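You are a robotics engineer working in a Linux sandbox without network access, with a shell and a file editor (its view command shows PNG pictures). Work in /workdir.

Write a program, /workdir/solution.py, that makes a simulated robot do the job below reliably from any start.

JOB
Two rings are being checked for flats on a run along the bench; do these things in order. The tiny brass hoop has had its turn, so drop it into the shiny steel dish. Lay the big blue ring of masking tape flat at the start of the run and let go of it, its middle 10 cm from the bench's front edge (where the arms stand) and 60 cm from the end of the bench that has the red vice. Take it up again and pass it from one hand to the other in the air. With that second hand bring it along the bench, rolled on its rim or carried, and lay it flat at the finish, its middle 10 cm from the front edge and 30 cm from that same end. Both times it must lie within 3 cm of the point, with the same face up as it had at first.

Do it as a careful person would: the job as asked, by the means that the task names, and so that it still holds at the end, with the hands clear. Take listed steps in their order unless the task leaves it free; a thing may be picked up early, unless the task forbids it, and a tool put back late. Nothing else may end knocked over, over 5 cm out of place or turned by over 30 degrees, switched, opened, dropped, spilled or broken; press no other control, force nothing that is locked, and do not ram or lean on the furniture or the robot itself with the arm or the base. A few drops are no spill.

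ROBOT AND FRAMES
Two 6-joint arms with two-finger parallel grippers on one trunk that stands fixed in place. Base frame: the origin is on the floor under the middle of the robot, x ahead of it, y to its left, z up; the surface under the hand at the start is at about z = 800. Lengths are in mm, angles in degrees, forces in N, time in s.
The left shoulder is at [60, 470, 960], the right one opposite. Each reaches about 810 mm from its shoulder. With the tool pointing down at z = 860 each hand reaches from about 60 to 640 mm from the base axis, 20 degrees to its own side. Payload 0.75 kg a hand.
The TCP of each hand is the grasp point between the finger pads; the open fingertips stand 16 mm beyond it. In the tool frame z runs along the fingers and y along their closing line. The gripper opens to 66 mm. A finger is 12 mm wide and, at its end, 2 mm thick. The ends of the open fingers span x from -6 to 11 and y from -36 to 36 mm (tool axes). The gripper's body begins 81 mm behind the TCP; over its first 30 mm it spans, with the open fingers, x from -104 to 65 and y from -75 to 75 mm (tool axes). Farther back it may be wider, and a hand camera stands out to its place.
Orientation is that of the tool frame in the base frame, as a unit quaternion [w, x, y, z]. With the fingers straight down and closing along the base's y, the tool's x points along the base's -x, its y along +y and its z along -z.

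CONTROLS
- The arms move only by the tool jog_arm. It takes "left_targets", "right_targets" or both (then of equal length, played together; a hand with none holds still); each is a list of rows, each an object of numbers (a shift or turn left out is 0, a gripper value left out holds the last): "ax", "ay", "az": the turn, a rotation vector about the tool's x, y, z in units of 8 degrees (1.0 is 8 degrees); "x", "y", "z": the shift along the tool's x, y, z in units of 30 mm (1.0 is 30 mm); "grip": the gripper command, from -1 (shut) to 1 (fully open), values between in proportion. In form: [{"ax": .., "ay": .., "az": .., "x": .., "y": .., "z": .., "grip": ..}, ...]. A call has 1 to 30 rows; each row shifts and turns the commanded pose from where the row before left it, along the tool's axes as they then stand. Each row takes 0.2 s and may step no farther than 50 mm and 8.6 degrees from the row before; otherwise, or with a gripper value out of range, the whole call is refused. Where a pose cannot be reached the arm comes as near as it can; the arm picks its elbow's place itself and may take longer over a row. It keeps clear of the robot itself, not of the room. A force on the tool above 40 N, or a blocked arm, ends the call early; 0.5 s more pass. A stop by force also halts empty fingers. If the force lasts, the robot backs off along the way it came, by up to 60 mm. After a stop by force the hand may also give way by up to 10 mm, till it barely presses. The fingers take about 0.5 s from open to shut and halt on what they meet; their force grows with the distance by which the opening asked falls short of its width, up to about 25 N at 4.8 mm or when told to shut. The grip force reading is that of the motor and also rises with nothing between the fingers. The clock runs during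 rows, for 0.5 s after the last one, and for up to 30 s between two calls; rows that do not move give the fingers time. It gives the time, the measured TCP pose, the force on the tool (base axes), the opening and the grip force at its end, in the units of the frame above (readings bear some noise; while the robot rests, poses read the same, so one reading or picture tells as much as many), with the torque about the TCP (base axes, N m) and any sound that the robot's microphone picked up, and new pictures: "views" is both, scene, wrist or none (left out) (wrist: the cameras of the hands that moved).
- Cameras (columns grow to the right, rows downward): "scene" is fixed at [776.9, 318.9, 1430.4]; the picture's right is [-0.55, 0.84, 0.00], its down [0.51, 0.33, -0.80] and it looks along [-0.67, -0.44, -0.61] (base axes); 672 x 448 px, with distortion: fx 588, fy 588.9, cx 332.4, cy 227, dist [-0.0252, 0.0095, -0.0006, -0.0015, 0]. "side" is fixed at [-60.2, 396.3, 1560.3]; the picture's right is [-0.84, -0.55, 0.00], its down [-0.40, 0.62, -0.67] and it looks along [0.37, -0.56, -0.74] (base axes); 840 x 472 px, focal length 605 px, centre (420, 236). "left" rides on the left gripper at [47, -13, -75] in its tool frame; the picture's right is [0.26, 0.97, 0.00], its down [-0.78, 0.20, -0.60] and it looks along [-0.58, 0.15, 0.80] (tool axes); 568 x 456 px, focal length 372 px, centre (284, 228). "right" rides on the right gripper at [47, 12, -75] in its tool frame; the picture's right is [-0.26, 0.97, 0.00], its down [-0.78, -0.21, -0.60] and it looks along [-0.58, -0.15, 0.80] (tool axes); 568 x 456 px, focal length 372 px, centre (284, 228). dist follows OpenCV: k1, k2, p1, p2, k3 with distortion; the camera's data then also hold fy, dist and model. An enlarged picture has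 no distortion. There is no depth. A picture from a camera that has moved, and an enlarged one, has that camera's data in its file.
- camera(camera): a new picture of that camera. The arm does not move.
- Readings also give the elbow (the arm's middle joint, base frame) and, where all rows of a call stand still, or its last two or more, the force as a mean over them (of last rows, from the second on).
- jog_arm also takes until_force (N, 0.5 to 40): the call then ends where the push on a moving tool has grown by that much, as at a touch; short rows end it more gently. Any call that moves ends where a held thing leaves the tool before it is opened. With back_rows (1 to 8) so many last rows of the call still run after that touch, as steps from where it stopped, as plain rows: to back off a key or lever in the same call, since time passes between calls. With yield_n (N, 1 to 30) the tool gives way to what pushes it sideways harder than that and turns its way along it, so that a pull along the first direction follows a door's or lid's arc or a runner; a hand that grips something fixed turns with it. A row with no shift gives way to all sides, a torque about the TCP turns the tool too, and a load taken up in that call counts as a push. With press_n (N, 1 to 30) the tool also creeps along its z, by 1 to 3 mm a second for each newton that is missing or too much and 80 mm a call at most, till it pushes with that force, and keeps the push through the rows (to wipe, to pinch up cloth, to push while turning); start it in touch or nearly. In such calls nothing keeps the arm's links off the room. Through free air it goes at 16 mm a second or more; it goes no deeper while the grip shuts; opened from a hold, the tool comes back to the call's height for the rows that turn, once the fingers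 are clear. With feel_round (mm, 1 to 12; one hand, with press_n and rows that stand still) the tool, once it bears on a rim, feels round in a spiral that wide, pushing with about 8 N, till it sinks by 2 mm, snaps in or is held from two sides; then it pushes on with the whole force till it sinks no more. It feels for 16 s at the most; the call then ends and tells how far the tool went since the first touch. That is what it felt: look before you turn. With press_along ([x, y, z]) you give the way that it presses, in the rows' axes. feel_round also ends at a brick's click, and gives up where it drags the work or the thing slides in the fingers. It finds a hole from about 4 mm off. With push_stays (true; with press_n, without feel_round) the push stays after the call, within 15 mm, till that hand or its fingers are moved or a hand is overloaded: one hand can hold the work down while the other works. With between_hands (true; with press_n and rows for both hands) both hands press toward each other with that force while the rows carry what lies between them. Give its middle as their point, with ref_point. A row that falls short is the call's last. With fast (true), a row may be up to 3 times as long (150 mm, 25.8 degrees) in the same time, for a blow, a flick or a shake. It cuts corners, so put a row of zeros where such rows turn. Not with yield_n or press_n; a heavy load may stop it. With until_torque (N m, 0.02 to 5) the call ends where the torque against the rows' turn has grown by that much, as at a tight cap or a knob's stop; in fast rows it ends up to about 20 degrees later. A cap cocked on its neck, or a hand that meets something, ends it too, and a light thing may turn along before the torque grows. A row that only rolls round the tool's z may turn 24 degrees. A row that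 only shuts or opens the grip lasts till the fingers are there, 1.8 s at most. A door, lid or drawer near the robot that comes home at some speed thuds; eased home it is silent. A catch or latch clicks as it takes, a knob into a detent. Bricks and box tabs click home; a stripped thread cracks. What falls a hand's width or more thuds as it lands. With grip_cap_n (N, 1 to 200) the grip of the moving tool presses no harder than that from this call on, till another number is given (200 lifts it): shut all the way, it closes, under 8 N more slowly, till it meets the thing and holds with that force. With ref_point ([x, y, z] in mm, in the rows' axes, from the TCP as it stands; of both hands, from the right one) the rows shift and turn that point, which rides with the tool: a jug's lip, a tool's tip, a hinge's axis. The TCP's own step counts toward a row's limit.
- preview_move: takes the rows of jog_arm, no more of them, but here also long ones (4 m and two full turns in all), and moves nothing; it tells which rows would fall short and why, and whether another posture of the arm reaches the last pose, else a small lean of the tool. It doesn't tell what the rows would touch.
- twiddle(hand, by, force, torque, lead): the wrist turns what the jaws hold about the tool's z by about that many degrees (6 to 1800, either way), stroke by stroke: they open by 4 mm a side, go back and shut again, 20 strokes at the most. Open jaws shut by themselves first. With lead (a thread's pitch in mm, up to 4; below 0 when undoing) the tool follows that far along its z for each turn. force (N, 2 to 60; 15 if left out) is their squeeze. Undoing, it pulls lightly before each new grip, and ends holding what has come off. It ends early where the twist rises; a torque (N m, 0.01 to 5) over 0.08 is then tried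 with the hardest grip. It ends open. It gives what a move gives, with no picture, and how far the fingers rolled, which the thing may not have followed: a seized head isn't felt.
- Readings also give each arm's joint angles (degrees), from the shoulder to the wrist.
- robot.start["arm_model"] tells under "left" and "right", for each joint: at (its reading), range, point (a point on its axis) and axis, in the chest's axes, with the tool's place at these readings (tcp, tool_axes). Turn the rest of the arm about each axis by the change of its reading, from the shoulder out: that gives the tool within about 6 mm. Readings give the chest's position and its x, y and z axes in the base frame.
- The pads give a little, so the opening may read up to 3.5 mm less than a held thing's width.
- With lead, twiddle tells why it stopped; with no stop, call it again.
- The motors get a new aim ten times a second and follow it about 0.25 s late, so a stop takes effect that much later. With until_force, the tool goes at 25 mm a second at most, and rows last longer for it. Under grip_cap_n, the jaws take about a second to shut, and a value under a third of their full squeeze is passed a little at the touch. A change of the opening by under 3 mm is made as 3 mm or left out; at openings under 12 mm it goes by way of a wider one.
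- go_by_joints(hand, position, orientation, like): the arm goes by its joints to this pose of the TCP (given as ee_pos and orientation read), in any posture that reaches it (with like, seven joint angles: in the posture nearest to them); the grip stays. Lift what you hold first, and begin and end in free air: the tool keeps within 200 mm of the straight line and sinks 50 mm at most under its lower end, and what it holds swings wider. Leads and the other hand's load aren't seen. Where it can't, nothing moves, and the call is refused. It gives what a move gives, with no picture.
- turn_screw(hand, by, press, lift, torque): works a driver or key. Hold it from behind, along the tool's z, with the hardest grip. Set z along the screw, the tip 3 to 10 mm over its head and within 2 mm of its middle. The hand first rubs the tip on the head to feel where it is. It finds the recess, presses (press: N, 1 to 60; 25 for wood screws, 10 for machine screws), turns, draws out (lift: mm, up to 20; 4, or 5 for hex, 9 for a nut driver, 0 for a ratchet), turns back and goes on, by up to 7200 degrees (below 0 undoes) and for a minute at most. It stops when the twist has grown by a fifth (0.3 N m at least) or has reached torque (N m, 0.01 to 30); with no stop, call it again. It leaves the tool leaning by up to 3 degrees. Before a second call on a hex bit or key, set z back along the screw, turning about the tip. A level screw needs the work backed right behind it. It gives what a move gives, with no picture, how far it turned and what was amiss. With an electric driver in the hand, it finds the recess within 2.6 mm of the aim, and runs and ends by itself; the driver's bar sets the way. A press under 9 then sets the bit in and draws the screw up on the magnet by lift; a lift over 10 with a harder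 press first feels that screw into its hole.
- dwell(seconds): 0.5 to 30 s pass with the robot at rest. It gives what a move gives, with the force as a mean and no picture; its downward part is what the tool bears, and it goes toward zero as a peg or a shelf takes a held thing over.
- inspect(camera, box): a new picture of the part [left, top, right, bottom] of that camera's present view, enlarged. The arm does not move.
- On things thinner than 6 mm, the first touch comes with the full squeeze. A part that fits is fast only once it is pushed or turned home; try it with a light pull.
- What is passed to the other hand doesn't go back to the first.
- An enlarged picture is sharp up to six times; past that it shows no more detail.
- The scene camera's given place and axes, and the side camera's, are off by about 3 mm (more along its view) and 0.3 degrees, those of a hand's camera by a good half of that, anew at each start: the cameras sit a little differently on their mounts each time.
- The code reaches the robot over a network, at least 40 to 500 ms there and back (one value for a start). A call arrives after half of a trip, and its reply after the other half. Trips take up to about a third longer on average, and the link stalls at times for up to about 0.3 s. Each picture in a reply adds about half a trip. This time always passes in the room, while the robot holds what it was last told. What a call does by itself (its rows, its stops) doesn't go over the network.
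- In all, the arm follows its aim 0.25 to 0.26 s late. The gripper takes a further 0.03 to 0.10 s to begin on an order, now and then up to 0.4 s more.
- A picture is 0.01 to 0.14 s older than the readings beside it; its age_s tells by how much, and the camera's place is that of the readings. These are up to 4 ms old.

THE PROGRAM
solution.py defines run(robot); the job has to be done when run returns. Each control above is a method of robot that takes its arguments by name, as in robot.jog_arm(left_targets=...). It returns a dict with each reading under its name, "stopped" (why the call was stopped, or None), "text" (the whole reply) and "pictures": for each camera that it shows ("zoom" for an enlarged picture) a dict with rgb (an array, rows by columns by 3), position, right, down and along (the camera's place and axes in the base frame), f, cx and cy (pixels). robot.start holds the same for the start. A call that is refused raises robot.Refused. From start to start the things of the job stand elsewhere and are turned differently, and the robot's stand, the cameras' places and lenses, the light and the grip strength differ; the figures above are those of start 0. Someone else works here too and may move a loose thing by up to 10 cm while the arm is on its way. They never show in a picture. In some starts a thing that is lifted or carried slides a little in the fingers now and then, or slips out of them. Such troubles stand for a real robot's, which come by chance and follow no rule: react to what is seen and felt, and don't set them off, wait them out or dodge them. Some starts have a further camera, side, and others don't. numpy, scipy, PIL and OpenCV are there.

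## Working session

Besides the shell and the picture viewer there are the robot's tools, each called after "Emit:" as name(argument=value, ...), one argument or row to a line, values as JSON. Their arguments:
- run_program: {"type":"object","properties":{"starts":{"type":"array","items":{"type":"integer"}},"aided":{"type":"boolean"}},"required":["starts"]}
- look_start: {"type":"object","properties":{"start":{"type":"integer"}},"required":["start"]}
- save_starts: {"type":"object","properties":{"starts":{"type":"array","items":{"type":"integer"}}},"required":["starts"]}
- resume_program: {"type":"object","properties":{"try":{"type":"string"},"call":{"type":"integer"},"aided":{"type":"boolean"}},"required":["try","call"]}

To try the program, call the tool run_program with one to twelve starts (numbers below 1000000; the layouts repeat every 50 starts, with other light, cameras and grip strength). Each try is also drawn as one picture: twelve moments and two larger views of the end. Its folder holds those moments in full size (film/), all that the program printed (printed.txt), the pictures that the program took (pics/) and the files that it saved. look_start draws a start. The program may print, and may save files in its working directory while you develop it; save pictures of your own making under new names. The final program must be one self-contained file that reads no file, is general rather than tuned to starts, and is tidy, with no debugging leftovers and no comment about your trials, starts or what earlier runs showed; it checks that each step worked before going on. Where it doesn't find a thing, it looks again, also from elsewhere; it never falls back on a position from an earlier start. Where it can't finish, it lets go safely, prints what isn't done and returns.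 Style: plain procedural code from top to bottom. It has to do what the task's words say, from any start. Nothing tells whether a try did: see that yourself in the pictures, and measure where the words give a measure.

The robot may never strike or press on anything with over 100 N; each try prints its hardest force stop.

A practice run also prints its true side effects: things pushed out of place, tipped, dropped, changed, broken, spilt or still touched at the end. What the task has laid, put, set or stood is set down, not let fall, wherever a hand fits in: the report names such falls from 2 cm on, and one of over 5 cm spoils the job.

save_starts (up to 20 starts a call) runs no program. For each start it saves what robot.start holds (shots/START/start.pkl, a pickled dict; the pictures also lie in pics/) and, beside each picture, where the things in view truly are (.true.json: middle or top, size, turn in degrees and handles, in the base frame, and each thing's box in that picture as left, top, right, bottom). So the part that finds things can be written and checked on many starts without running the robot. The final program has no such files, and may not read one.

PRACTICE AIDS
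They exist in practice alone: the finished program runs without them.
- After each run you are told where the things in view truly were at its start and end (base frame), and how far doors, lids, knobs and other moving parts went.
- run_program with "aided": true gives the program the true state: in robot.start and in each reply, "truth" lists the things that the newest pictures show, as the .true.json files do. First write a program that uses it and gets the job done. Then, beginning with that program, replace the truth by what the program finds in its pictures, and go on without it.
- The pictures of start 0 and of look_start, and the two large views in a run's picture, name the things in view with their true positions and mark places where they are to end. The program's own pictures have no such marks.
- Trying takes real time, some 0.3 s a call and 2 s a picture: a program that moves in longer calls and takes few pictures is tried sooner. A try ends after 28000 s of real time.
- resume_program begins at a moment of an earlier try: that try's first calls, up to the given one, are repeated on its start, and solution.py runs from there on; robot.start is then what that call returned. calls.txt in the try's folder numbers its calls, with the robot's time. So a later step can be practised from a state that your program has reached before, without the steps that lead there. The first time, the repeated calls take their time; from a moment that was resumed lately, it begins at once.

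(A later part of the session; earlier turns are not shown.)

```bash
cd /workdir; cat src/60_plan.py src/70_job.py
```

```text
# ---------------------------------------------------------------- choosing poses

def on_bench(job, from_front, from_end):
    return job.corner + np.multiply.outer(from_front, job.inward) + np.multiply.outer(from_end, job.along)


def apart(points, place):
    """The level distance between places."""
    return length((points - place)[..., :2])


def free_spot(job, point, size, others):
    """The clear place nearest to the point for a thing of this radius; others are (place, distance) to keep."""
    spots = above(point, 0) + (np.arange(0.0, 200.0)[:, None, None] * level(np.arange(0, 360, 5))).reshape(-1, 3)
    depth = (spots - job.corner) @ job.inward
    free = (depth > size + 10) & (depth < CLEAR_DEPTH + 20 - size)
    for place, distance in others:
        free &= apart(spots, place) >= distance
    return spots[np.argmax(free)]


def crowding(job, point, rotation, opening, carrying):
    """How near the hand comes to the bench and to things: 0 if it is well clear, infinite if it touches."""
    fingers = [TIP + [edge * (5 + 0.2 * back), side * (opening / 2 + outer * (2 + 0.42 * back)), -back]
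               for back in range(0, 80, 8) for edge in (-1, 1) for side in (-1, 1) for outer in (0, 1)]
    body = [(x, y, -81) for x in (-25, 35) for y in range(-75, 76, 25)]
    body += [(x, y, z) for x, z in ((-104, -94), (-70, -81), (65, -75)) for y in (-30, 0, 30)]
    points = point + np.r_[fingers, body] @ rotation.T
    height = points[:, 2] - BENCH_Z
    gaps = [height[len(fingers):] - 5,
            np.maximum(points[:, 0] - PLATFORM_X, height - 35),
            np.maximum(CLEAR_DEPTH + 25 - (points - job.corner) @ job.inward, height - 25)]
    walls = {"dish": (DISH_RADIUS - 6, DISH_RADIUS + 1, DISH_HEIGHT), "roll": (ROLL_INNER, ROLL_OUTER, ROLL_HEIGHT)}
    for name, (inner, outer, top) in walls.items():
        if name in job.places and name != carrying:
            radius = apart(points, job.places[name])
            gaps.append(np.max([inner - radius, radius - outer, height - top], axis=0))
    gap = np.concatenate(gaps).min()
    return np.inf if gap < 2 else 4 * max(1 - gap / 20, 0) ** 2


def strain(arm, point, rotation):
    """How near a pose is to the arm's limits: 0 if it is easy, infinite if it is beyond them."""
    outward = point - arm.points[1]
    azimuth = np.degrees(np.arctan2(outward[1], outward[0]))
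    near = np.array([-arm.sign * azimuth, 25, 90, 0, 60, arm.sign * (heading_of(arm, rotation) - azimuth)])
    joints = readings_for(arm, point, rotation, near)
    if joints is None:
        return np.inf
    spare = min((joints - arm.limits[:, 0]).min() - 6, (arm.limits[:, 1] - joints).min() - 6, joints[2] - 30, joints[4] - 14)
    return np.inf if spare < 0 else max(1 - spare / 30, 0) ** 2


def option(arm, point, rotation, cost, **more):
    """A pose to choose from, with the pose from which the hand comes to it."""
    return SimpleNamespace(**{"arm": arm, "point": point, "rotation": rotation, "cost": cost,
                              "before": point - BACK_OFF * rotation[:, 2], **more})


def choose(job, options, opening, carrying=None, sequel=lambda chosen: 0.0):
    """The option of least cost in all, with that of its sequel; None if none is possible."""
    for each in options:
        each.cost += crowding(job, each.point, each.rotation, opening, carrying)
    best = None
    for each in sorted(options, key=lambda each: each.cost):
        limit = best.cost if best else np.inf
        if each.cost >= limit:
            break
        each.cost += max(strain(each.arm, point, each.rotation) for point in (each.point, each.before))
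        if each.cost < limit:
            each.cost += sequel(each)
        if each.cost < limit:
            best = each
    return best


def twist(arm, heading):
    """A small cost for turning a hand away from where it looks now."""
    return abs(heading_of(arm, facing(heading)) - heading_of(arm, hand_pose(arm)[1])) / 400


# ---------------------------------------------------------------- looking for things

def look_down_on(job, point, heading=0.0):
    """Aim the camera of an empty hand at a place, along the heading if it can; gives that hand, or None."""
    options = []
    for arm in job.arms.values():
        camera = job.first_views[arm.name]
        for turned in range(-90, 91, 15):
            for lean in (20, 0):
                rotation = facing(heading + turned, lean)
                place = above(point, 0) - rotation @ (camera.origin + 230 * camera.axes[2])
                options.append(option(arm, place, rotation, abs(turned) / 200 - lean / 100 + 0.3 * arm.parked, before=place))
    chosen = choose(job, [each for each in options if not (job.held and job.held.arm is each.arm)], 66.0)
    if chosen is None:
        return None
    travel(job, chosen.arm, chosen.point, chosen.rotation, 20.0)
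    set_opening(job, chosen.arm, 66.0)
    return chosen.arm


def seek(job, name):
    """Find a thing: near where it was last seen, then with the arms aside, then with the hands' cameras."""
    last = job.places.get(name)
    if last is not None and find(job, name, glance(job, last, 160), last, 120):
        return
    for arm in job.arms.values():
        park(job, arm)
    middle = on_bench(job, 130.0, 480.0)
    views = [view for camera in job.camera_errors for view in survey(job, camera)]
    spots = [on_bench(job, depth, distance) for distance in range(180, 850, 110) for depth in (60.0, 190.0)]
    for spot in sorted(spots, key=lambda spot: apart(spot, middle if last is None else last)):
        if find(job, name, views, middle, 400, 0.7):
            return
        arm = look_down_on(job, spot)
        if arm:
            views.append(look(job, arm.name))
    if not find(job, name, views, middle, 400):
        raise Failed(f"the {name} is nowhere to be seen")


def hand_views(job, arm, poses):
    """Views from a hand at poses given as (x, y, height, heading, lean) for the left one."""
    views = []
    for x, y, height, heading, lean in poses:
        travel(job, arm, above((x, y * arm.sign), height), facing(heading * arm.sign, lean), 30.0)
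        views.append(look(job, arm.name))
    return views


def calibrate(job):
    """Bring both arms and all cameras into one frame; gives all the views that this took."""
    for arm in job.arms.values():
        park(job, arm)
    tiles = [survey(job, camera) for camera in job.camera_errors]
    job.sheets = [join(job, views) for views in tiles if views]
    refresh(job)
    for sheet in job.sheets[1:]:
        job.links += register(job, sheet, job.sheets[:1], [np.zeros(6)])
    if job.links:
        adjust(job, job.links, list(job.camera_errors), (0.4,))
        refresh(job)
    seen = [view for views in tiles for view in views]
    guesses = [np.zeros(12), *(5 * sign * np.eye(12)[joint] for joint in (3, 4, 5) for sign in (1, -1))]
    for arm in job.arms.values():
        linked = 0
        for shift in (0, 70):
            views = hand_views(job, arm, [(x + shift, *rest) for x, *rest in CALIBRATION_POSES])
            measure_mount(arm, views)
            for view in views:
                links = register(job, softened(view), job.sheets, [arm.error.copy()] if linked else guesses)
                job.links += links
                linked += bool(links)
            seen += views
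            if linked >= 3:
                break
        if linked < 2:
            raise Failed(f"the {arm.name} hand's camera does not recognise the bench")
    adjust(job, job.links, [*job.camera_errors, *SIDES], (0.4, 0.4))
    return seen


def get_bearings(job):
    """Calibrate, find the corner of the bench at the vice, and find the three things."""
    views = calibrate(job)
    side = vice_side(job, views)
    for arm in job.arms.values():
        if side is None:
            views += hand_views(job, arm, [(480, 420, 180, 0, 0), (460, 200, 180, 20, 0)])
            side = vice_side(job, views)
    if side is None:
        raise Failed("the red vice is nowhere to be seen")
    job.second, job.first = sorted(job.arms.values(), key=lambda arm: -side * arm.sign)
    for x, y in ((330, 360), (400, 460), (300, 260), (380, 600)):
        views += hand_views(job, job.second, [(x, y, 180, 90, 10)])
        steep = [view for view in views if view.camera in SIDES and camera_pose(job, view)[1][2, 2] < -0.87]
        front, end = find_edge(job, steep, 180), find_edge(job, views[-1:], 90 * side)
        if front and end:
            break
    else:
        raise Failed("the edges of the bench are nowhere to be seen")
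    job.inward, job.along = -front[1], np.cross(UP, front[1]) * side
    job.corner = front[0] + job.along * (job.along @ (end[0] - front[0]))
    job.start, job.finish = (on_bench(job, FROM_FRONT, distance) for distance in (START_FROM_END, FINISH_FROM_END))
    print('corner', job.corner, job.along, [a.error for a in job.arms.values()], [a.mount for a in job.arms.values()])
    for name in ("dish", "roll", "hoop"):
        if not find(job, name, views, on_bench(job, 130.0, 480.0), 400, 0.7):
            seek(job, name)


# ---------------------------------------------------------------- the hoop and the dish

def hoop_pinch(arm, place, heading, lean):
    """The pose in which the fingertips stand on the bench either side of the hoop."""
    rotation = facing(heading, lean)
    lowest = 5 * abs(np.sin(np.radians(lean)))
    point = above(place, lowest) - rotation @ TIP - level(heading) * np.clip(lean / 5, -3, 3)
    return option(arm, point, rotation, abs(lean) / 8, heading=heading, lean=lean)


def hoop_release(job, arm):
    """The best pose in which this hand lets the hoop go inside the dish, or None."""
    dish = job.places["dish"]
    outward = dish - arm.points[1]
    azimuth = np.degrees(np.arctan2(outward[1], outward[0]))
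    options = []
    for turned in (0, -30, 30, -60, 60, -90, 90):
        for lean, short, height in ((0, 0, 6), (0, 12, 6), (12, 8, 7), (24, 8, 8), (35, 8, 9), (45, 14, 12)):
            rotation = turn(-lean * level(azimuth + 90)) @ facing(azimuth + turned)
            point = above(dish - short * level(azimuth), DISH_FLOOR + height) - rotation @ TIP
            options.append(option(arm, point, rotation, lean / 40 + short / 100 + abs(turned) / 400, before=point + (36 - height) * UP))
    return choose(job, options, 24.0)


def take_hoop(job):
    """Pinch the hoop off the bench; gives the hand that holds it, or None."""
    releases = {arm.name: hoop_release(job, arm) for arm in job.arms.values()}
    options = [hoop_pinch(arm, job.places["hoop"], heading, lean) for arm in job.arms.values()
               for heading in range(-180, 180, 15) for lean in (0, -12, -24, -35, 12, 24)]
    for each in options:
        release = releases[each.arm.name]
        near_edge = (job.places["hoop"] - job.corner) @ job.inward < 25
        each.cost += (release.cost if release else 10) + abs(each.heading) / 300 + 3 * near_edge * abs(each.rotation[:, 1] @ job.inward)
    pinch = choose(job, options, HOOP_OPENING)
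    if pinch is None:
        raise Failed("the hoop lies where no hand can take it")
    arm = pinch.arm
    print('pinch', pinch.arm.name, pinch.heading, pinch.lean, pinch.cost)
    set_opening(job, arm, HOOP_OPENING)
    travel(job, arm, pinch.before, pinch.rotation)
    for height in (None, 5.0):
        if height and not close_in(job, arm, pinch.point + height * UP, pinch.rotation):
            break
        if not find(job, "hoop", [look(job, arm.name)], job.places["hoop"], 8, 0.2):
            break
        pinch = hoop_pinch(arm, job.places["hoop"], pinch.heading, pinch.lean)
    else:
        move(job, arm, pinch.point - 3 * UP, pinch.rotation, 4.0, free=False)
        print('touch', hand_pose(arm)[0] - pinch.point)
        set_opening(job, arm, 0.0, 12.0)
        print('opening', arm.opening)
        if arm.opening > HOOP_RADIUS:
            job.held = SimpleNamespace(arm=arm, height=pinch.point[2] - BENCH_Z, centre=TIP)
            move(job, arm, pinch.point + CARRY_HEIGHT * UP, pinch.rotation, 12.0, free=False)
            return arm
        set_opening(job, arm, HOOP_OPENING)
    if hand_pose(arm)[0][2] < BENCH_Z + 45:
        back_off(job, arm)
    return None


def release_hoop(job, arm):
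    """Carry the hoop to the dish and let it go low inside; True if it was let go there."""
    release = hoop_release(job, arm)
    for _ in range(4):
        if release is None or arm.opening < HOOP_RADIUS:
            break
        travel(job, arm, release.before, release.rotation)
        planned = job.places["dish"]
        seek(job, "dish")
        if not is_at(arm, release.before) or apart(job.places["dish"], planned) > 6:
            release = hoop_release(job, arm)
        elif arm.opening > HOOP_RADIUS and close_in(job, arm, release.point, release.rotation, 3.0):
            held = arm.opening > HOOP_RADIUS
            set_opening(job, arm, 24.0)
            job.held = None
            move(job, arm, release.before, release.rotation, 16.0, free=False)
            return held
    here, now = hand_pose(arm)
    job.places["hoop"] = above(here, 0)
    if arm.opening > HOOP_RADIUS:
        # Set it down where both hands reach it.
        others = [(job.places["dish"], DISH_RADIUS + 50), (job.places["roll"], ROLL_OUTER + 50)]
        job.places["hoop"] = free_spot(job, on_bench(job, 40.0, -job.corner @ job.along), 20.0, others)
        pinch = hoop_pinch(arm, job.places["hoop"], -45 * arm.sign, 0)
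        go(job, arm, pinch.before, pinch.rotation)
        close_in(job, arm, pinch.point + 3 * UP, pinch.rotation)
        set_opening(job, arm, HOOP_OPENING)
        back_off(job, arm)
    job.held = None
    return False


def hoop_in_dish(job):
    """Whether the hoop is seen in the dish, from one of several sides."""
    for heading in (0, 60, -60):
        look_down_on(job, job.places["dish"], heading)
        views = glance(job, job.places["dish"], 60)
        find(job, "dish", views, job.places["dish"], 120)
        if find(job, "hoop in dish", views, job.places["dish"], DISH_RADIUS - 6, 0.15):
            return True
    return False


def drop_hoop(job):
    for _ in range(8):
        arm = take_hoop(job)
        if arm:
            release_hoop(job, arm)
            if hoop_in_dish(job):
                return
        seek(job, "hoop")
    raise Failed("the hoop does not stay in the fingers")


def shift_dish(job, place):
    """Draw the dish to a place, with shut fingers against the inside of its wall."""
    for _ in range(4):
        dish = job.places["dish"]
        if apart(dish, place) < 4:
            break
        pull = place - dish + unit(place - dish) * (DISH_RADIUS - 10)
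        options = [option(arm, above(dish, DISH_FLOOR + 7) - facing(heading) @ TIP, facing(heading), twist(arm, heading))
                   for arm in job.arms.values() for heading in range(-90, 91, 30)]
        chosen = choose(job, options, 0.0, sequel=lambda each: strain(each.arm, each.point + pull, each.rotation))
        if chosen is None:
            raise Failed("the dish is in the way and out of reach")
        arm = chosen.arm
        set_opening(job, arm, 0.0, 8.0)
        travel(job, arm, chosen.before, chosen.rotation)
        seek(job, "dish")
        if is_at(arm, chosen.before) and apart(job.places["dish"], dish) < 8:
            if close_in(job, arm, chosen.point, chosen.rotation):
                move(job, arm, chosen.point + pull, chosen.rotation, 6.0, free=False)
                move(job, arm, chosen.point + pull - 15 * unit(pull), chosen.rotation, 12.0, free=False)
            back_off(job, arm)
            park(job, arm)
            seek(job, "dish")


def make_room(job, goal):
    """Shift the dish a little if it keeps the roll from the goal."""
    dish = job.places["dish"]
    if apart(roll_spot(job, goal), goal) > LEEWAY:
        if job.dish_home is None:
            job.dish_home = dish
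        shift_dish(job, free_spot(job, dish, DISH_RADIUS, [(goal, ROLL_TO_DISH), (job.places["roll"], ROLL_TO_DISH)]))


# ---------------------------------------------------------------- the roll

def roll_pinch(arm, centre, axis, heading, lean, side):
    """The pose in which a hand pinches the roll's wall, with the roll's middle on this side of its y."""
    rotation = tipped(axis) @ facing(heading, lean)
    wall = centre + 3.5 * axis - side * (ROLL_OUTER + ROLL_INNER) / 2 * rotation[:, 1]
    point = wall - rotation @ PINCH
    return option(arm, point, rotation, 0.0, heading=heading, lean=lean, side=side,
                  hold=SimpleNamespace(arm=arm, height=(point - centre) @ axis + ROLL_HEIGHT / 2, centre=rotation.T @ (centre - point), axis=rotation.T @ axis))


def holding(hold, place, height, heading):
    """The hand's pose in which the held roll is flat, with its underside at this height over the place."""
    rotation = facing(heading) @ tipped(-hold.axis).T
    return above(place, height + ROLL_HEIGHT / 2) - rotation @ hold.centre, rotation


def roll_landing(job, hold, place, heading):
    """The best pose in which to lay the held roll at the place, turning it little from this heading; or None."""
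    options = []
    for turned in range(-180, 180, 15):
        point, rotation = holding(hold, place, 0.0, heading + turned)
        swing = heading_of(hold.arm, rotation) - heading_of(hold.arm, facing(heading))
        options.append(option(hold.arm, point, rotation, abs(swing) / 150, before=point + CARRY_HEIGHT * UP, heading=heading + turned))
    return choose(job, options, ROLL_OPENING, "roll")


def roll_spot(job, goal):
    """The place nearest to the goal at which the roll is clear of the dish."""
    return free_spot(job, goal, ROLL_OUTER, [(job.places["dish"], ROLL_TO_DISH)])


def still_held(job):
    """Whether the roll is still in the hand; notes how it sits there, or where it was lost."""
    hold = job.held
    here, now = hand_pose(hold.arm)
    centre, axis = here + now @ hold.centre, now @ hold.axis
    job.places["roll"] = centre
    if hold.arm.opening < 8:
        job.held = None
        return False
    fitted = fit_roll(job, glance(job, centre, 90), centre, axis)
    print('held', hold.arm.opening, None if fitted is None else (now.T @ (fitted[0] - centre), now.T @ np.degrees(np.cross(axis, fitted[1]))))
    if fitted:
        hold.centre, hold.axis = now.T @ (fitted[0] - here), now.T @ fitted[1]
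    return True


def carry(job, place, heading):
    """Bring the held roll, flat, to the carrying height over the place; False if it is lost."""
    for _ in range(3):
        aim = holding(job.held, place, CARRY_HEIGHT, heading)
        there = settle(job, job.held.arm, *aim, 3.0, 18.0)
        if not still_held(job):
            return False
        now = holding(job.held, place, CARRY_HEIGHT, heading)
        if there and length(now[0] - aim[0]) < 8:
            break
    return True


def take_roll(job, arm, leans, sides, sequel):
    """Pinch the roll's wall and lift it, in a grip that suits the sequel; False if that did not work."""
    for _ in range(4):
        centre, axis = job.places["roll"], job.roll_axis
        options = [roll_pinch(arm, centre, axis, heading, lean, side)
                   for heading in range(-180, 180, 15) for lean in leans for side in sides]
        for each in options:
            each.cost += abs(each.lean - leans[0]) / 40 + twist(arm, each.heading)
        pinch = choose(job, options, ROLL_OPENING, "roll", sequel)
        if pinch is None:
            raise Failed(f"the roll lies where the {arm.name} hand cannot take it")
        print('take', arm.name, pinch.heading, pinch.lean, pinch.side, pinch.cost)
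        set_opening(job, arm, ROLL_OPENING)
        travel(job, arm, pinch.before, pinch.rotation)
        seek(job, "roll")
        if is_at(arm, pinch.before) and apart(job.places["roll"], centre) < 8:
            break
    else:
        return False
    pinch = roll_pinch(arm, job.places["roll"], job.roll_axis, pinch.heading, pinch.lean, pinch.side)
    there = close_in(job, arm, pinch.point, pinch.rotation)
    if there and find(job, "roll", glance(job, centre, 90), centre, 40) and apart(job.places["roll"], centre) < 10:
        set_opening(job, arm, 0.0)
        if arm.opening > 10:
            job.held = pinch.hold
            return carry(job, job.places["roll"], pinch.heading)
        set_opening(job, arm, ROLL_OPENING)
    back_off(job, arm)
    return False


def lay_roll(job, goal):
    """Carry the held roll to the goal, set it down and let go; False if it is lost on the way."""
    arm = job.held.arm
    for _ in range(3):
        place = roll_spot(job, goal)
        landing = roll_landing(job, job.held, place, heading_of(arm, hand_pose(arm)[1]))
        if landing is None:
            raise Failed(f"the {arm.name} hand cannot lay the roll at {np.round(place[:2])}")
        print('lay', place, landing.heading, landing.cost)
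        if not carry(job, place, landing.heading):
            return False
        find(job, "dish", glance(job, job.places["dish"], 160), job.places["dish"], 120)
        if apart(place, job.places["dish"]) > ROLL_TO_DISH - 2:
            break
    close_in(job, arm, *holding(job.held, place, 5.0, landing.heading))
    if not still_held(job):
        back_off(job, arm)
        return False
    point, rotation = holding(job.held, place, 0.0, landing.heading)
    move(job, arm, point - 4 * UP, rotation, 4.0, free=False)
    print('down', hand_pose(arm)[0] - point)
    set_opening(job, arm, ROLL_OPENING)
    job.held = None
    back_off(job, arm)
    return True


def lies_at(job, goal):
    """Whether the roll was last seen flat on the bench, near enough to the goal."""
    print('lies', apart(job.places["roll"], goal), job.roll_axis)
    allowed = min(apart(roll_spot(job, goal), goal), LEEWAY) + 9
    return job.roll_axis[2] == 1 and apart(job.places["roll"], goal) < allowed


def bring_roll(job, arm, goal):
    """Lay the roll at the goal with this hand, taking it up again as often as need be."""
    def sequel(pinch):
        landing = roll_landing(job, pinch.hold, roll_spot(job, goal), pinch.heading)
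        return landing.cost if landing else np.inf

    for _ in range(8):
        if job.held is None:
            make_room(job, goal)
        laid = (job.held or take_roll(job, arm, (0, 18, -18, 35, -35), (1, -1), sequel)) and lay_roll(job, goal)
        seek(job, "roll")
        if laid and lies_at(job, goal):
            return
    raise Failed("the roll does not come to lie at its point")


def meeting(job, hold):
    """Where the held roll can best be passed on, nearest to the start: an option with the taker's pose."""
    options = []
    for along in range(0, 181, 20):
        for inward in (0, -30, 30):
            place = job.start - along * job.along + inward * job.inward
            for turned in (0, -15, 15, -30, 30):
                heading = 90 * job.second.sign + turned
                each = roll_pinch(job.second, above(place, CARRY_HEIGHT + ROLL_HEIGHT / 2), UP, heading, PASSING_LEAN, -job.second.sign)
                each.place = place
                each.cost = along / 200 + abs(inward) / 200 + abs(turned) / 200 + max(ROLL_TO_DISH - apart(place, job.places["dish"]), 0) / 30
                options.append(each)
    return choose(job, options, ROLL_OPENING, "roll", lambda each: strain(job.first, *holding(hold, each.place, CARRY_HEIGHT, each.heading + 180)))


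def hand_over(job):
    """Let the second hand take the held roll from the first, in the air; False if that did not work."""
    giver, taker = job.first, job.second
    plan = meeting(job, job.held)
    if plan is None:
        raise Failed("the hands cannot meet")
    print('meet', plan.place, plan.heading, plan.cost)
    if not carry(job, plan.place, plan.heading + 180):
        return False
    set_opening(job, taker, ROLL_OPENING)
    go(job, taker, plan.before - 60 * plan.rotation[:, 2], plan.rotation, 20.0)
    for step in ("before", "point"):
        if not still_held(job):
            break
        here, now = hand_pose(giver)
        pinch = roll_pinch(taker, here + now @ job.held.centre, now @ job.held.axis, plan.heading, PASSING_LEAN, plan.side)
        if not close_in(job, taker, getattr(pinch, step), pinch.rotation):
            break
    else:
        set_opening(job, taker, 0.0)
        print('taker', taker.opening, giver.opening)
        if taker.opening > 10:
            set_opening(job, giver, ROLL_OPENING)
            job.held = pinch.hold
            passed = taker.opening > 10
            back_off(job, giver)
            park(job, giver)
            return still_held(job) or passed
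        set_opening(job, taker, ROLL_OPENING)
    back_off(job, taker)
    park(job, taker)
    return False


def pass_roll(job):
    """Take the roll up again with the first hand and pass it to the second."""
    def sequel(pinch):
        return abs(heading_of(job.first, pinch.rotation) - 90 * job.first.sign) / 100

    for _ in range(8):
        if take_roll(job, job.first, (PASSING_LEAN,), (job.first.sign,), sequel) and hand_over(job):
            if job.held is None:
                seek(job, "roll")
            return
        if job.held:
            lay_roll(job, job.start)
        seek(job, "roll")
    raise Failed("the roll does not pass from hand to hand")


# ---------------------------------------------------------------- the whole job

def tidy_up(job):
    """Put back a dish that was shifted far, take the hands clear and see that all still holds."""
    if job.dish_home is not None and apart(job.places["dish"], job.dish_home) > 35:
        shift_dish(job, free_spot(job, job.dish_home, DISH_RADIUS, [(job.places["roll"], ROLL_TO_DISH)]))
    for _ in range(3):
        if not hoop_in_dish(job):
            seek(job, "hoop")
            drop_hoop(job)
        for arm in job.arms.values():
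            park(job, arm)
        seek(job, "roll")
        if lies_at(job, job.finish):
            return
        bring_roll(job, job.second, job.finish)
    raise Failed("the roll does not stay at the finish")


def let_go(job):
    """Set down whatever is held, open the hands and take them clear."""
    for arm in job.arms.values():
        with suppress(Failed, job.robot.Refused):
            if job.held and job.held.arm is arm:
                here, now = hand_pose(arm)
                place = here + now @ job.held.centre
                spot = free_spot(job, place, ROLL_OUTER, [(job.places["dish"], ROLL_TO_DISH)])
                here += spot - above(place, 0)
                move(job, arm, here, now, 12.0, free=False)
                move(job, arm, above(here, job.held.height), now, 12.0, free=False)
                job.held = None
            set_opening(job, arm, ROLL_OPENING)
    for arm in job.arms.values():
        with suppress(Failed, job.robot.Refused):
            if not arm.parked:
                back_off(job, arm)
            park(job, arm)


def run(robot):
    job = SimpleNamespace(robot=robot, arms={name: make_arm(robot.start, name) for name in SIDES},
                          links=[], places={}, held=None, dish_home=None)
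    take_readings(job, robot.start)
    job.first_views = {camera: make_view(job, camera, picture) for camera, picture in robot.start["pictures"].items()}
    job.camera_errors = {camera: np.zeros(6) for camera in job.first_views if camera not in SIDES}
    steps = [("finding the bench and the things", lambda: get_bearings(job)),
             ("dropping the hoop into the dish", lambda: drop_hoop(job)),
             ("laying the roll at the start", lambda: bring_roll(job, job.first, job.start)),
             ("passing the roll from hand to hand", lambda: pass_roll(job)),
             ("laying the roll at the finish", lambda: bring_roll(job, job.second, job.finish)),
             ("the last check", lambda: tidy_up(job))]
    while steps:
        try:
            steps[0][1]()
        except (Failed, robot.Refused) as trouble:
            print(f"Stopped because {trouble}. Not done: {'; '.join(name for name, _ in steps)}.")
            break
        print(f"Done: {steps.pop(0)[0]}.")
    let_go(job)
```

```bash
cd /workdir; cat src/40_calib.py src/50_find.py; cat dev/wrap.py dev/off.py dev/show.py
```

```text
# ---------------------------------------------------------------- calibration by the wood's grain

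def grain(job, view):
    """The grain of the bench as a view shows it on the map, and where it shows bare wood.

    The first channel holds the streaks, the second what is left without them: that tells
    the place along the streaks.
    """
    flat = np.nan_to_num(flatten(job, view, MAP_X, MAP_Y))
    wood = cv2.erode(is_wood(blur(flat, 1.0)).astype(np.float32), np.ones((5, 5)))
    shade = np.log(flat.sum(-1) + 30) * wood
    streaks = (blur(shade, 0.8) / (blur(wood, 0.8) + 1e-6) - blur(shade, 4) / (blur(wood, 4) + 1e-6)) * wood
    specks = (streaks - cv2.blur(streaks, (21, 1)) / (cv2.blur(wood, (21, 1)) + 1e-3)) * wood
    channels = [part / (np.sqrt(blur(part * part, 6) / (blur(wood, 6) + 1e-3)) + 0.001) for part in (streaks, specks)]
    return np.dstack(channels), cv2.blur(wood, (41, 41)) * wood > 0.6


def match(job, view, sheet, reach):
    """A link between a view and a fixed camera's sheet: pairs of pixels that show the same grain."""
    features, bare = grain(job, view)
    origin = camera_pose(job, view)[0]
    padded = np.pad(sheet.features, ((reach[0],) * 2, (reach[1],) * 2, (0, 0)))
    pitch = 14 if view.camera in SIDES else 24
    pairs = []
    for row, column in np.argwhere((bare & sheet.bare)[20:-20:pitch, 20:-20:pitch]) * pitch:
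        place = above((MAP_X[row + 20], MAP_Y[column + 20]), 0)
        if view.camera in SIDES and length(place - origin) > 2 * (origin[2] - BENCH_Z):
            continue
        score = cv2.matchTemplate(padded[row:row + 41 + 2 * reach[0], column:column + 41 + 2 * reach[1]],
                                  features[row:row + 41, column:column + 41], cv2.TM_CCORR_NORMED)
        pairs.append([place, place + np.r_[peak_of(score) - reach, 0]])
    pairs = np.reshape(pairs, (-1, 2, 3))
    return SimpleNamespace(view=view, sheet=sheet, here=project(job, view, pairs[:, 0]),
                           there=project(job, sheet, pairs[:, 1]))


def peak_of(score):
    """The place of a table's highest value, to a fraction of a cell."""
    row, column = np.unravel_index(np.argmax(score), score.shape)
    place = np.array([row, column], float)
    for k, line in enumerate((score[max(row - 1, 0):row + 2, column], score[row, max(column - 1, 0):column + 2])):
        if len(line) == 3:
            place[k] += 0.5 * (line[0] - line[2]) / (line[0] - 2 * line[1] + line[2] - 1e-9)
    return place


def misfit(job, link):
    return (on_plane(job, link.view, link.here) - on_plane(job, link.sheet, link.there))[:, :2]


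def adjust(job, links, cameras, scales):
    """Fit the errors of the named cameras and arms so that linked pixels meet on the bench."""
    errors = [job.arms[name].error if name in SIDES else job.camera_errors[name] for name in cameras]
    spreads = np.concatenate([ARM_SPREAD if name in SIDES else CAMERA_SPREAD for name in cameras])

    def residuals(values, scale):
        for error, part in zip(errors, np.split(values * spreads, np.cumsum([len(e) for e in errors]))):
            error[:] = part
        gaps = np.concatenate([misfit(job, link) * [1.0, 0.5] for link in links]).ravel()
        return np.r_[np.sign(gaps) * np.sqrt(np.log1p((gaps / scale) ** 2)) * 0.3, values]

    values = np.concatenate(errors) / spreads
    for scale in scales:
        values = least_squares(residuals, values, args=(scale,), max_nfev=15, ftol=1e-4).x
    residuals(values, 1.0)


def refresh(job):
    for sheet in job.sheets:
        sheet.features, sheet.bare = grain(job, sheet)


def register(job, view, sheets, guesses):
    """Links of a view with the sheets, sought from each guess of its camera's errors in turn."""
    error = job.arms[view.camera].error if view.camera in SIDES else job.camera_errors[view.camera]
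    before = error.copy()
    known = [link for link in job.links if link.view.camera == view.camera]
    for guess in guesses:
        error[:] = guess
        for reach, scales in (((30, 30), (8, 3, 1)), ((10, 30), (2, 0.7)), ((8, 12), (0.7, 0.4))):
            links = [match(job, view, sheet, reach) for sheet in sheets]
            adjust(job, known + links, [view.camera], scales)
        agree = np.concatenate([length(misfit(job, link)) < 1.5 for link in links])
        if agree.sum() > max(30, 0.4 * len(agree)):
            return links
    error[:] = before
    return []


# ---------------------------------------------------------------- finding things in pictures

def measure_mount(arm, views):
    """Tell from the dark, open fingers in a hand's views how its camera sits on the hand."""
    brightest = blur(np.max([view.rgb.sum(-1) for view in views], axis=0), 0.8)
    dark = (brightest < 0.55 * np.median(brightest[:100])).astype(np.uint8)
    pixels = np.argwhere(cv2.morphologyEx(dark, cv2.MORPH_OPEN, np.ones((2, 2))))[:, ::-1]
    view = views[0]

    def seen(points, mount):
        local = (points - view.origin - mount) @ view.axes.T
        return view.centre + view.f * local[:, :2] / local[:, 2:]

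    corners = np.array([[7.5, -33.6, 16.7], [7.5, 33.6, 16.7]])
    found = []
    for expected, beyond in zip(seen(corners, 0), seen(corners + [[2, 2, 0], [2, -2, 0]], 0)):
        near = pixels[length(pixels - expected) < 35]
        if len(near):
            found.append(near[np.argmax(near @ (beyond - expected))])
    if len(found) == 2:
        fit = least_squares(lambda mount: np.r_[(seen(corners, mount) - found).ravel(), mount / 3], np.zeros(3))
        if fit.cost < 20:
            arm.mount = fit.x


def find_edge(job, views, outward):
    """A point and the outward normal of the innermost long line where the wood ends, or None."""
    xs, ys = np.arange(100.0, 520.0), np.arange(-800.0, 800.0)
    stride = np.round(level(outward)[:2]).astype(int)
    steps = []
    for view in views:
        flat = blur(flatten(job, view, xs, ys), 0.8)
        shade = np.log(flat.sum(-1) + 30)
        inner, outer = (np.roll(shade, stride * k, (0, 1)) for k in (2, -2))
        fall = np.nan_to_num(inner - outer)
        steepest = (fall >= np.roll(fall, stride, (0, 1))) & (fall > np.roll(fall, -stride, (0, 1)))
        lasting = np.roll(shade, stride * 5, (0, 1)) - np.roll(shade, -stride * 5, (0, 1)) > 0.15
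        rows, columns = np.nonzero(steepest & lasting & (fall > 0.15) & np.roll(is_wood(flat), stride * 5, (0, 1)))
        steps.append(np.stack([xs[rows], ys[columns]], -1))
    steps = np.concatenate(steps)
    lines = []
    for normal in level(outward + np.arange(-6.0, 6.1, 0.2))[:, :2]:
        votes = np.convolve(np.histogram(steps @ normal, np.arange(-900, 900))[0], np.ones(3), "same")
        lines += [(votes[k], k - 899.5, normal) for k in np.nonzero(votes > 90)[0]]
    if not lines:
        return None
    middle = np.mean([camera_pose(job, view)[0][:2] for view in views], axis=0)
    lines = [line for line in lines if line[0] > 0.5 * max(line[0] for line in lines)]
    innermost = min(offset - middle @ normal for _, offset, normal in lines)
    _, offset, normal = max((line for line in lines if line[1] - middle @ line[2] < innermost + 8), key=lambda line: line[0])
    steps = steps[np.abs(steps @ normal - offset) < 2]
    across = np.linalg.svd(steps - steps.mean(0), full_matrices=False)[2][1]
    return above(steps.mean(0), 0), np.r_[across * np.sign(across @ normal), 0]


def vice_side(job, views):
    """The side, 1 for left and -1 for right, on which the big red vice stands; None if it is not seen."""
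    xs, ys = np.arange(400.0, 900.0, 3), np.arange(-600.0, 600.0, 3)
    flats = [flatten(job, view, xs, ys, 30) for view in views]
    red = np.any([flat[..., 0] > np.maximum(50, 2.2 * flat[..., 1:].max(-1)) for flat in flats], axis=0)
    solid = cv2.morphologyEx(red.astype(np.uint8), cv2.MORPH_OPEN, np.ones((7, 7)))
    more_on_left = 9 * (solid * np.sign(ys)).sum()
    print('vice', more_on_left, 9 * solid.sum())
    return np.sign(more_on_left) if abs(more_on_left) > 2500 else None


def blueness(rgb):
    rest = rgb[..., :2].max(-1)
    return (rgb[..., 2] - rest) / (rgb[..., 2] + rest + 40)


def band(inner, outer, step):
    """A filter that takes the mean between two radii, on a grid of this step."""
    reach = np.arange(-int(outer / step), int(outer / step) + 1) * step
    radius = np.hypot(reach, reach[:, None])
    inside = ((radius >= inner) & (radius <= outer)).astype(np.float32)
    return inside / inside.sum()


def filtered(image, kernel):
    return cv2.filter2D(np.nan_to_num(image.astype(np.float32)), -1, kernel, borderType=cv2.BORDER_CONSTANT)


def fit_roll(job, views, centre, axis):
    """The roll's pose, as its middle and its upper axis, fitted to the outline of its blue; or None."""
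    origins, rays = [], []
    for view in views:
        shade = blueness(blur(view.rgb, 0.8))
        blue = (shade > 0).astype(np.uint8) & cv2.dilate((shade > 0.08).astype(np.uint8), np.ones((7, 7)))
        outline = (cv2.morphologyEx(blue, cv2.MORPH_GRADIENT, np.ones((3, 3))) > 0) & (cv2.dilate(blur(view.rgb[..., 0] - view.rgb[..., 2], 0.8), np.ones((5, 5))) > 25)
        origin, axes = camera_pose(job, view)
        seen = unit((np.argwhere(outline)[:, ::-1] - view.centre) / view.f @ axes[:2] + axes[2])
        seen = seen[length(np.cross(seen, centre - origin)) < ROLL_OUTER + 35]
        rays.append(seen[::len(seen) // 300 + 1])
        origins.append(np.tile(origin, (len(rays[-1]), 1)))
    origins, rays = np.concatenate(origins), np.concatenate(rays)
    if len(rays) < 80:
        return None

    def gaps(values):
        frame = turn([values[3], values[4], 0]) @ tipped(axis)
        start, way = (origins - centre - values[:3]) @ frame, rays @ frame
        top, bottom = ((side * ROLL_HEIGHT / 2 - start[:, 2]) / np.minimum(way[:, 2], -0.05) for side in (1, -1))
        nearest = np.clip(-(start * way)[:, :2].sum(1) / ((way[:, :2] ** 2).sum(1) + 1e-9), top, bottom)
        outer = length((start + nearest[:, None] * way)[:, :2]) - ROLL_OUTER
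        inner = length((start + top[:, None] * way)[:, :2]) - ROLL_BLUE
        return np.where(np.abs(outer) < np.abs(inner), outer, inner)

    def residuals(values, scale):
        return np.r_[np.sign(gaps(values)) * np.sqrt(np.log1p((gaps(values) / scale) ** 2)), values / 10]

    values = np.zeros(5)
    for scale in (8.0, 3.0, 1.0):
        values = least_squares(residuals, values, args=(scale,), max_nfev=30).x
    if np.mean(np.abs(gaps(values)) < 1.5) < 0.65:
        return None
    return centre + values[:3], turn([values[3], values[4], 0]) @ axis


def roll_score(flat, step):
    """How much each place of a view from above looks like the middle of a big blue ring."""
    blue = blueness(flat) > 0.08
    ring = filtered(blue, band(ROLL_BLUE + 1, ROLL_OUTER - 1, step)) - filtered(blue, band(0, ROLL_INNER, step))
    return 5 * np.maximum(ring, 0) ** 2


def roundness(flat, inner, outer, step, faint):
    """For each place, how far the edges between two radii run round it; fainter edges count less."""
    ring = band(inner, outer, step)
    reach = np.arange(len(ring), dtype=np.float32) - len(ring) // 2
    double = 2 * np.arctan2(reach, reach[:, None])
    along, across = np.gradient(np.log(flat + 20), axis=(0, 1))
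    energy = blur((along ** 2 + across ** 2).sum(-1), 1.0) + faint ** 2
    return (filtered((along ** 2 - across ** 2).sum(-1) / energy, ring * np.cos(double))
            + filtered(2 * (along * across).sum(-1) / energy, ring * np.sin(double)))


def warmth(flat):
    return (flat[..., 0] - flat[..., 2]) / (flat[..., 0] + flat[..., 2] + 20)


def dish_score(flat, step):
    """How much each place looks like the middle of a round rim that is greyer inside than outside."""
    disc, around = band(0, DISH_RADIUS - 3, step), band(DISH_RADIUS + 3, DISH_RADIUS + 12, step)
    lit = (flat[..., 0] > 60) & (blueness(flat) < 0.08)
    inside, outside = (filtered(lit * warmth(flat), part) / np.maximum(filtered(lit, part), 0.3) for part in (disc, around))
    steel = np.clip((outside - inside) / 0.09, 0, 1) * np.clip(filtered(lit, disc) / 0.5, 0, 1)
    return np.maximum(roundness(flat, DISH_RADIUS - 1.5, DISH_RADIUS + 1.5, step, 0.05) - 0.2, 0) * steel


def hoop_score(flat, step):
    """How much each place looks like the middle of a small ring."""
    return np.maximum(roundness(flat, HOOP_RADIUS - 1.8, HOOP_RADIUS + 1.8, step, 0.03) - 0.3, 0)


def brass_score(flat, step):
    """How much each place looks like the middle of a small ring that is yellower than the steel under it."""
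    ring, inside, outside = (filtered(warmth(flat), band(inner, outer, step)) for inner, outer in ((5, 7), (0, 3), (9, 11)))
    return hoop_score(flat, step) * np.clip((ring - np.maximum(inside, outside)) / 0.03, 0, 1)


# For each thing: its score, the height of what is seen, the reach of the score, and the step of its grid.
LOOKS = {"roll": (roll_score, ROLL_HEIGHT, 60, 2.0), "dish": (dish_score, DISH_HEIGHT, 65, 1.5),
         "hoop": (hoop_score, HOOP_HEIGHT, 12, 0.6), "hoop in dish": (brass_score, DISH_FLOOR + HOOP_HEIGHT, 12, 0.6)}


def best_place(job, name, views, point, radius):
    """The best score of a thing within this radius of the point, and the place that has it."""
    score_of, height, reach, step = LOOKS[name]
    xs, ys = (np.arange(point[k] - radius - reach, point[k] + radius + reach, step) for k in (0, 1))
    xs = xs[xs > PLATFORM_X - reach]

    def distance(place):
        return np.hypot(xs[:, None] - place[0], ys - place[1])

    score = sum(score_of(blur(flatten(job, softened(view), xs, ys, height), 0.6), step) for view in views)
    score *= distance(point) < radius
    if name == "hoop":
        score *= distance(job.places["dish"]) > DISH_RADIUS - 3
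    return score.max(), above(np.array([xs[0], ys[0]]) + step * peak_of(score), 0)


def find(job, name, views, point, radius, least=0.3):
    """Note where a thing lies, if the views show it within this radius of the point."""
    score, place = best_place(job, name, views, point, radius)
    print('find', name, round(score, 2), place)
    if score < least:
        return False
    if name == "roll":
        fitted = fit_roll(job, views, above(place, ROLL_HEIGHT / 2), UP)
        if fitted is None:
            return False
        place, job.roll_axis = fitted
        if job.roll_axis[2] > 0.997:
            place, job.roll_axis = above(place, ROLL_HEIGHT / 2), UP
    job.places[name] = place
    return True


# ---- development harness (not part of the final program)
import pickle as _pickle, time as _time, traceback as _tb, builtins as _b
_run = run
_W = [None]
def print(*a):
    with open('dbg.txt', 'a') as f:
        _b.print('%3d' % (len(_W[0].log) - 1), *[round(float(x), 2) if isinstance(x, (float, np.floating)) else x for x in a], file=f)
    if str(a[0]).startswith(('Stopped', '  [!]')): _b.print(len(_W[0].log) - 1, str(a)[:230])
class _Log:
    def __init__(s, robot):
        s._r = robot; s.start = robot.start; s.Refused = robot.Refused; s.log = [('start', {}, robot.start)]
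    def __getattr__(s, name):
        def call(**kw):
            r = getattr(s._r, name)(**kw); s.log.append((name, kw, r))
            extra = [l for l in r['text'].split('\n') if not l.startswith(('left_', 'right_', 'chest', 'clock', 'left joints', 'right joints', 'taken')) and 'times; it has' not in l]
            if extra or r['stopped']: print('  [!]', r['stopped'], extra)
            return r
        return call
def run(robot):
    np.set_printoptions(precision=1, suppress=True, linewidth=200)
    w = _W[0] = _Log(robot); t = _time.process_time()
    try:
        _run(w)
    except Exception:
        _b.print(_tb.format_exc()[-900:])
    finally:
        for n, k, r in w.log:
            for p in (r.get('pictures') or {}).values(): p.pop('rgb', None)
        _pickle.dump(w.log, open('log.pkl', 'wb'))
        _b.print('cpu %.0f s' % (_time.process_time() - t))
_calibrate = calibrate
def calibrate(job):
    out = _calibrate(job)
    _pickle.dump((job.camera_errors, {h: a.error for h, a in job.arms.items()}, {h: a.mount for h, a in job.arms.items()}), open('cal.pkl', 'wb'))
    return out
import glob, json, pickle, sys, time, os
import cv2, numpy as np
np.set_printoptions(precision=1, suppress=True, linewidth=200)
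for f in sorted(glob.glob('/workdir/src/*.py')): exec(compile(open(f).read(), f, 'exec'))
def load(run):
    log = pickle.load(open(run + '/log.pkl', 'rb'))
    files = sorted(glob.glob(run + '/pics/*.png'), key=lambda f: int(os.path.basename(f).split('_')[0]))
    first = [f for f in files if os.path.basename(f).startswith('000_')]; rest = [f for f in files if f not in first]
    rd = lambda f: cv2.imread(f)[..., ::-1].copy()
    for c, p in log[0][2]['pictures'].items(): p['rgb'] = rd(run + '/pics/000_%s.png' % c)
    for n, k, r in log[1:]:
        for c, p in (r.get('pictures') or {}).items():
            p['file'] = rest.pop(0); p['rgb'] = rd(p['file'])
    return log
def mkjob(start):
    job = SimpleNamespace(robot=None, arms={n: make_arm(start, n) for n in SIDES}, links=[])
    take_readings(job, start)
    job.camera_errors = {c: np.zeros(6) for c in start['pictures'] if c not in SIDES}
    job.first_views = {c: make_view(job, c, p) for c, p in start['pictures'].items()}
    return job
def views_of(job, log):
    out = []
    for i, (n, k, r) in enumerate(log):
        if i == 0: continue
        if 'left_ee_pos' in r: take_readings(job, r)
        for c, p in (r.get('pictures') or {}).items():
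            v = make_view(job, k.get('camera', c), p); v.file = p['file']; v.call = i; v.truth = r.get('truth'); out.append(v)
    return out
def truth_of(run):
    n = int(run.split('start')[-1].split('_')[0]) % 50; T = {}
    for f in glob.glob(f'/workdir/shots/{n}/pics/*.true.json'):
        for t in json.load(open(f))['things']: T[t['name']] = np.array(t.get('centre', t.get('top')))
    return T
def wr(f, im): cv2.imwrite(f, np.clip(np.nan_to_num(im), 0, 255).astype(np.uint8)[..., ::-1] if im.ndim == 3 else np.clip(np.nan_to_num(im), 0, 255).astype(np.uint8))
def cal(run, name='cal.pkl'):
    log = load(run); job = mkjob(log[0][2]); V = views_of(job, log); job.log = log
    ce, ae, *mo = pickle.load(open(run + '/' + name, 'rb'))
    job.camera_errors = {c: ce[c] for c in ce}
    for h in ae:
        job.arms[h].error[:] = ae[h]
        if mo: job.arms[h].mount = mo[0][h]
        else: measure_mount(job.arms[h], [v for v in V if v.camera == h][:4])
    return job, V, truth_of(run)
RUNS = ['/workdir/runs/004_start5'] + sorted(glob.glob('/workdir/runs/005_*'))
"""show.py run cols width call call ... : pictures taken at these calls"""
import sys
exec(open('/workdir/dev/off.py').read())
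run='/workdir/runs/'+sys.argv[1]; cols,w=int(sys.argv[2]),int(sys.argv[3]); log=load(run); ims=[]
calls=[]
for a in sys.argv[4:]:
    calls+=list(range(int(a.split('-')[0]),int(a.split('-')[-1])+1))
for i in calls:
    n,k,r=log[i]
    for c,p in (r.get('pictures') or {}).items():
        im=p['rgb']; s=min(w/im.shape[1],w*.8/im.shape[0]); im=cv2.resize(im,None,fx=s,fy=s,interpolation=cv2.INTER_AREA)
        t=np.zeros((int(w*.8)+1,w+1,3),np.uint8); t[:im.shape[0],:im.shape[1]]=im
        cv2.putText(t,'%d %s'%(i,k.get('camera',c)),(4,16),0,.5,(0,255,0),1); ims.append(t)
ims+=[ims[0]*0]*(-len(ims)%cols)
wr('/workdir/v/a.png',np.vstack([np.hstack(ims[i:i+cols]) for i in range(0,len(ims),cols)]))
```

```bash
cd /workdir; sed -n 55,75p runs/008_start14/calls.txt | cut -c1-400; python dev/show.py 008_start14 3 450 58 61 64 70 89 93; for r in runs/008_start*/ runs/007*/; do echo $r; grep -E 'touch|opening|pinch|held' $r/dbg.txt | head -40; done
```

```text
55 162.3 s jog_arm
56 162.8 s inspect
57 163.4 s inspect
58 164.0 s inspect
59 167.2 s jog_arm
60 168.9 s jog_arm
61 169.3 s inspect
62 172.4 s jog_arm
63 174.1 s jog_arm
64 174.5 s inspect
65 177.1 s jog_arm
66 183.8 s jog_arm
67 186.5 s jog_arm
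68 191.5 s jog_arm
69 193.6 s jog_arm
70 193.9 s inspect
71 194.5 s inspect
72 195.1 s inspect
73 200.2 s jog_arm
74 200.6 s inspect
75 201.3 s inspect
runs/008_start14/
 41 pinch right 0 0 0.24
 58 pinch right 0 0 0.26
 65 touch [-1.6 -0.7  0.2]
 66 opening 25.6
 84 pinch right 0 0 0.25
 94 touch [-0.1  0.1  0.1]
 95 opening 22.4
113 pinch right 0 0 0.25
123 touch [-0.2  0.1  0. ]
124 opening 24.4
142 pinch right 0 0 0.25
153 touch [-0.8  0.7  0. ]
154 opening 21.0
172 pinch right 0 0 0.27
181 touch [-1.5 -0.9 -0.2]
182 opening 27.4
200 pinch right 0 0 0.25
208 touch [0.7 0.8 0. ]
209 opening 27.2
227 pinch right 0 0 0.26
237 touch [0.5 0.7 0.1]
238 opening 21.2
runs/008_start17/
 37 pinch right 0 0 0.21
 50 pinch left -60 0 0.76
 62 touch [-1.5 -4.6 -0.5]
 63 opening 12.2
 96 held 15.3 (array([ 0.3, -1.1,  0.6]), array([ 0.4, -0.1, -0. ]))
100 held 15.3 (array([-0.1, -0. , -0.3]), array([-0.4, -0. , -0. ]))
109 held 15.3 (array([ 0. , -0.2,  0.5]), array([0.2, 0.1, 0. ]))
131 held 17.2 (array([-3.1,  1.6, -1.8]), array([0.2, 0.4, 0.2]))
135 held 17.2 (array([-0.5,  0.3, -0.2]), array([0.1, 0.1, 0.1]))
142 held 17.2 (array([ 0.1,  0. , -0.1]), array([-0., -0., -0.]))
147 held 17.2 (array([-0. , -0.1,  0. ]), array([0.1, 0.2, 0.1]))
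159 held 16.9 (array([-3.4,  1.1, -1.3]), array([0.2, 2.9, 0.2]))
166 held 16.9 (array([ 0.2,  0.1, -0.3]), array([-0.1, -0.2, -0.1]))
174 held 16.9 (array([-0.3, -0. ,  0.3]), array([-0.1, -0.2, -0.1]))
runs/008_start18/
 37 pinch right 0 0 0.3
 48 touch [ 0.8 -0.3 -0.8]
 49 opening 11.8
 86 held 15.4 (array([-3.4, -0.9,  0. ]), array([0.2, 0.2, 0. ]))
 91 held 15.4 (array([-0. ,  0.2,  0.2]), array([-0.2, -0.1,  0. ]))
 99 held 15.4 (array([-0.1, -0.1, -0.1]), array([-0.1, -0. ,  0. ]))
120 held 17.4 (array([-3.3,  1.7, -1.9]), array([0.2, 0.8, 0.1]))
125 held 17.4 (array([-0.2,  0.3, -0.2]), array([0. , 0.1, 0. ]))
132 held 17.1 (array([ 0.1, -0.2,  0.1]), array([0.1, 0.1, 0.1]))
139 held 17.1 (array([ 0.1, -0.2,  0.2]), array([ 0.1, -0. ,  0. ]))
153 held 17.4 (array([-2.9,  0.8, -3.8]), array([0.2, 1.6, 0.2]))
158 held 17.4 (array([-0.3,  0.6,  0.1]), array([ 0.1, -0.1,  0.1]))
166 held 17.4 (array([-0.2,  0. ,  0.2]), array([0.1, 0.2, 0. ]))
runs/008_start19/
 38 pinch right 0 0 0.02
 49 pinch right 0 0 0.04
 54 touch [ 0.5  0.2 -0.4]
 55 opening 23.0
 73 pinch right 0 0 0.03
 82 touch [ 0.1  0.1 -0.2]
 83 opening 25.4
101 pinch right 0 0 0.03
109 touch [ 0.1  1.2 -0.1]
110 opening 27.8
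128 pinch right 0 0 0.03
136 touch [ 0.7  1.2 -0.1]
137 opening 17.3
203 held 15.1 (array([-0.5, -1.4, -0.9]), array([-0.1,  0.2,  0. ]))
207 held 15.1 (array([-0.4, -0. ,  0.2]), array([-0.1,  0.1,  0. ]))
215 held 15.1 (array([-0. , -0.1,  0.4]), array([-0.2, -0.1,  0. ]))
236 held 19.4 (array([-3. ,  1.1, -0.5]), array([-0.2, -0.1, -0.2]))
240 held 19.4 (array([-0. ,  0.2,  0.1]), array([-0. ,  0.3, -0. ]))
247 held 19.2 (array([0.2, 0.1, 0.5]), array([-0.4,  0.5, -0.3]))
255 held 19.2 (array([0. , 0.1, 0.3]), array([-0.2,  0.5, -0.1]))
266 held 19.2 (array([-3.8,  2. ,  0.5]), array([ 0. , -0.1,  0. ]))
271 held 19.2 (array([ 0.2, -2.5, -1.4]), array([-0.2,  0.3, -0.2]))
279 held 19.2 (array([-0.5, -0.3, -0.2]), array([-0.2, -0.2, -0.1]))
runs/008_start3/
 37 pinch left 0 0 1.43
 48 touch [ 0.7  0.  -1.2]
 49 opening 12.2
 84 held 15.5 (array([-1.4, -0.9,  0.2]), array([-0.9,  0.1, -0. ]))
 90 held 15.5 (array([-0. , -0.1, -0.4]), array([ 0.8, -0.2,  0. ]))
 97 held 15.5 (array([-0.1,  0.1,  0.4]), array([0.1, 0. , 0. ]))
120 held 19.2 (array([-2. ,  0.7,  1.3]), array([-0.9,  1.8, -0.7]))
124 held 19.2 (array([-0.1, -0.1,  0.1]), array([-0. ,  0.1, -0. ]))
131 held 19.2 (array([ 0. , -0.3,  0.5]), array([ 0. , -0.3,  0. ]))
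141 held 19.2 (array([ 0. ,  0.1, -0.1]), array([ 0.1, -0.1,  0.1]))
152 held 19.2 (array([-2.4,  0.6,  1. ]), array([-1.2,  2.2, -0.9]))
157 held 19.2 (array([-0.2,  0.2,  0.6]), array([-0.2, -0.4, -0.1]))
165 held 19.2 (array([ 0. , -0.1, -0.2]), array([-0. ,  0.3, -0. ]))
runs/008_start8/
 38 pinch right -60 0 0.28
 49 touch [-0.4 -0.2 -0.5]
 50 opening 12.1
 83 held 17.4 (array([ 0.1, -0.4, -0.7]), array([-0.7,  0.2,  0. ]))
 87 held 17.4 (array([-0.1,  0.2,  0.8]), array([-0.3,  0.5, -0. ]))
 96 held 17.4 (array([-0.3, -0.3,  0.2]), array([-0.2, -0.1,  0. ]))
116 held 17.2 (array([-3.7,  1.4, -3.2]), array([0.7, 1.1, 0.5]))
120 held 17.2 (array([0.2, 0.1, 0.3]), array([-0. , -0.2, -0. ]))
127 held 17.2 (array([-0., -0.,  0.]), array([0., 0., 0.]))
137 held 17.2 (array([-0., -0., -0.]), array([0.3, 0.2, 0.2]))
151 held 17.8 (array([-2.7,  1.3, -3.5]), array([0.5, 1.9, 0.4]))
157 held 17.8 (array([ 0.4, -0.3,  0.1]), array([-0. , -0.4, -0. ]))
165 held 17.8 (array([-0.2,  0.1,  0.1]), array([ 0. , -0.1,  0. ]))
runs/007_start0/grep: runs/007_start0//dbg.txt: No such file or directory
```

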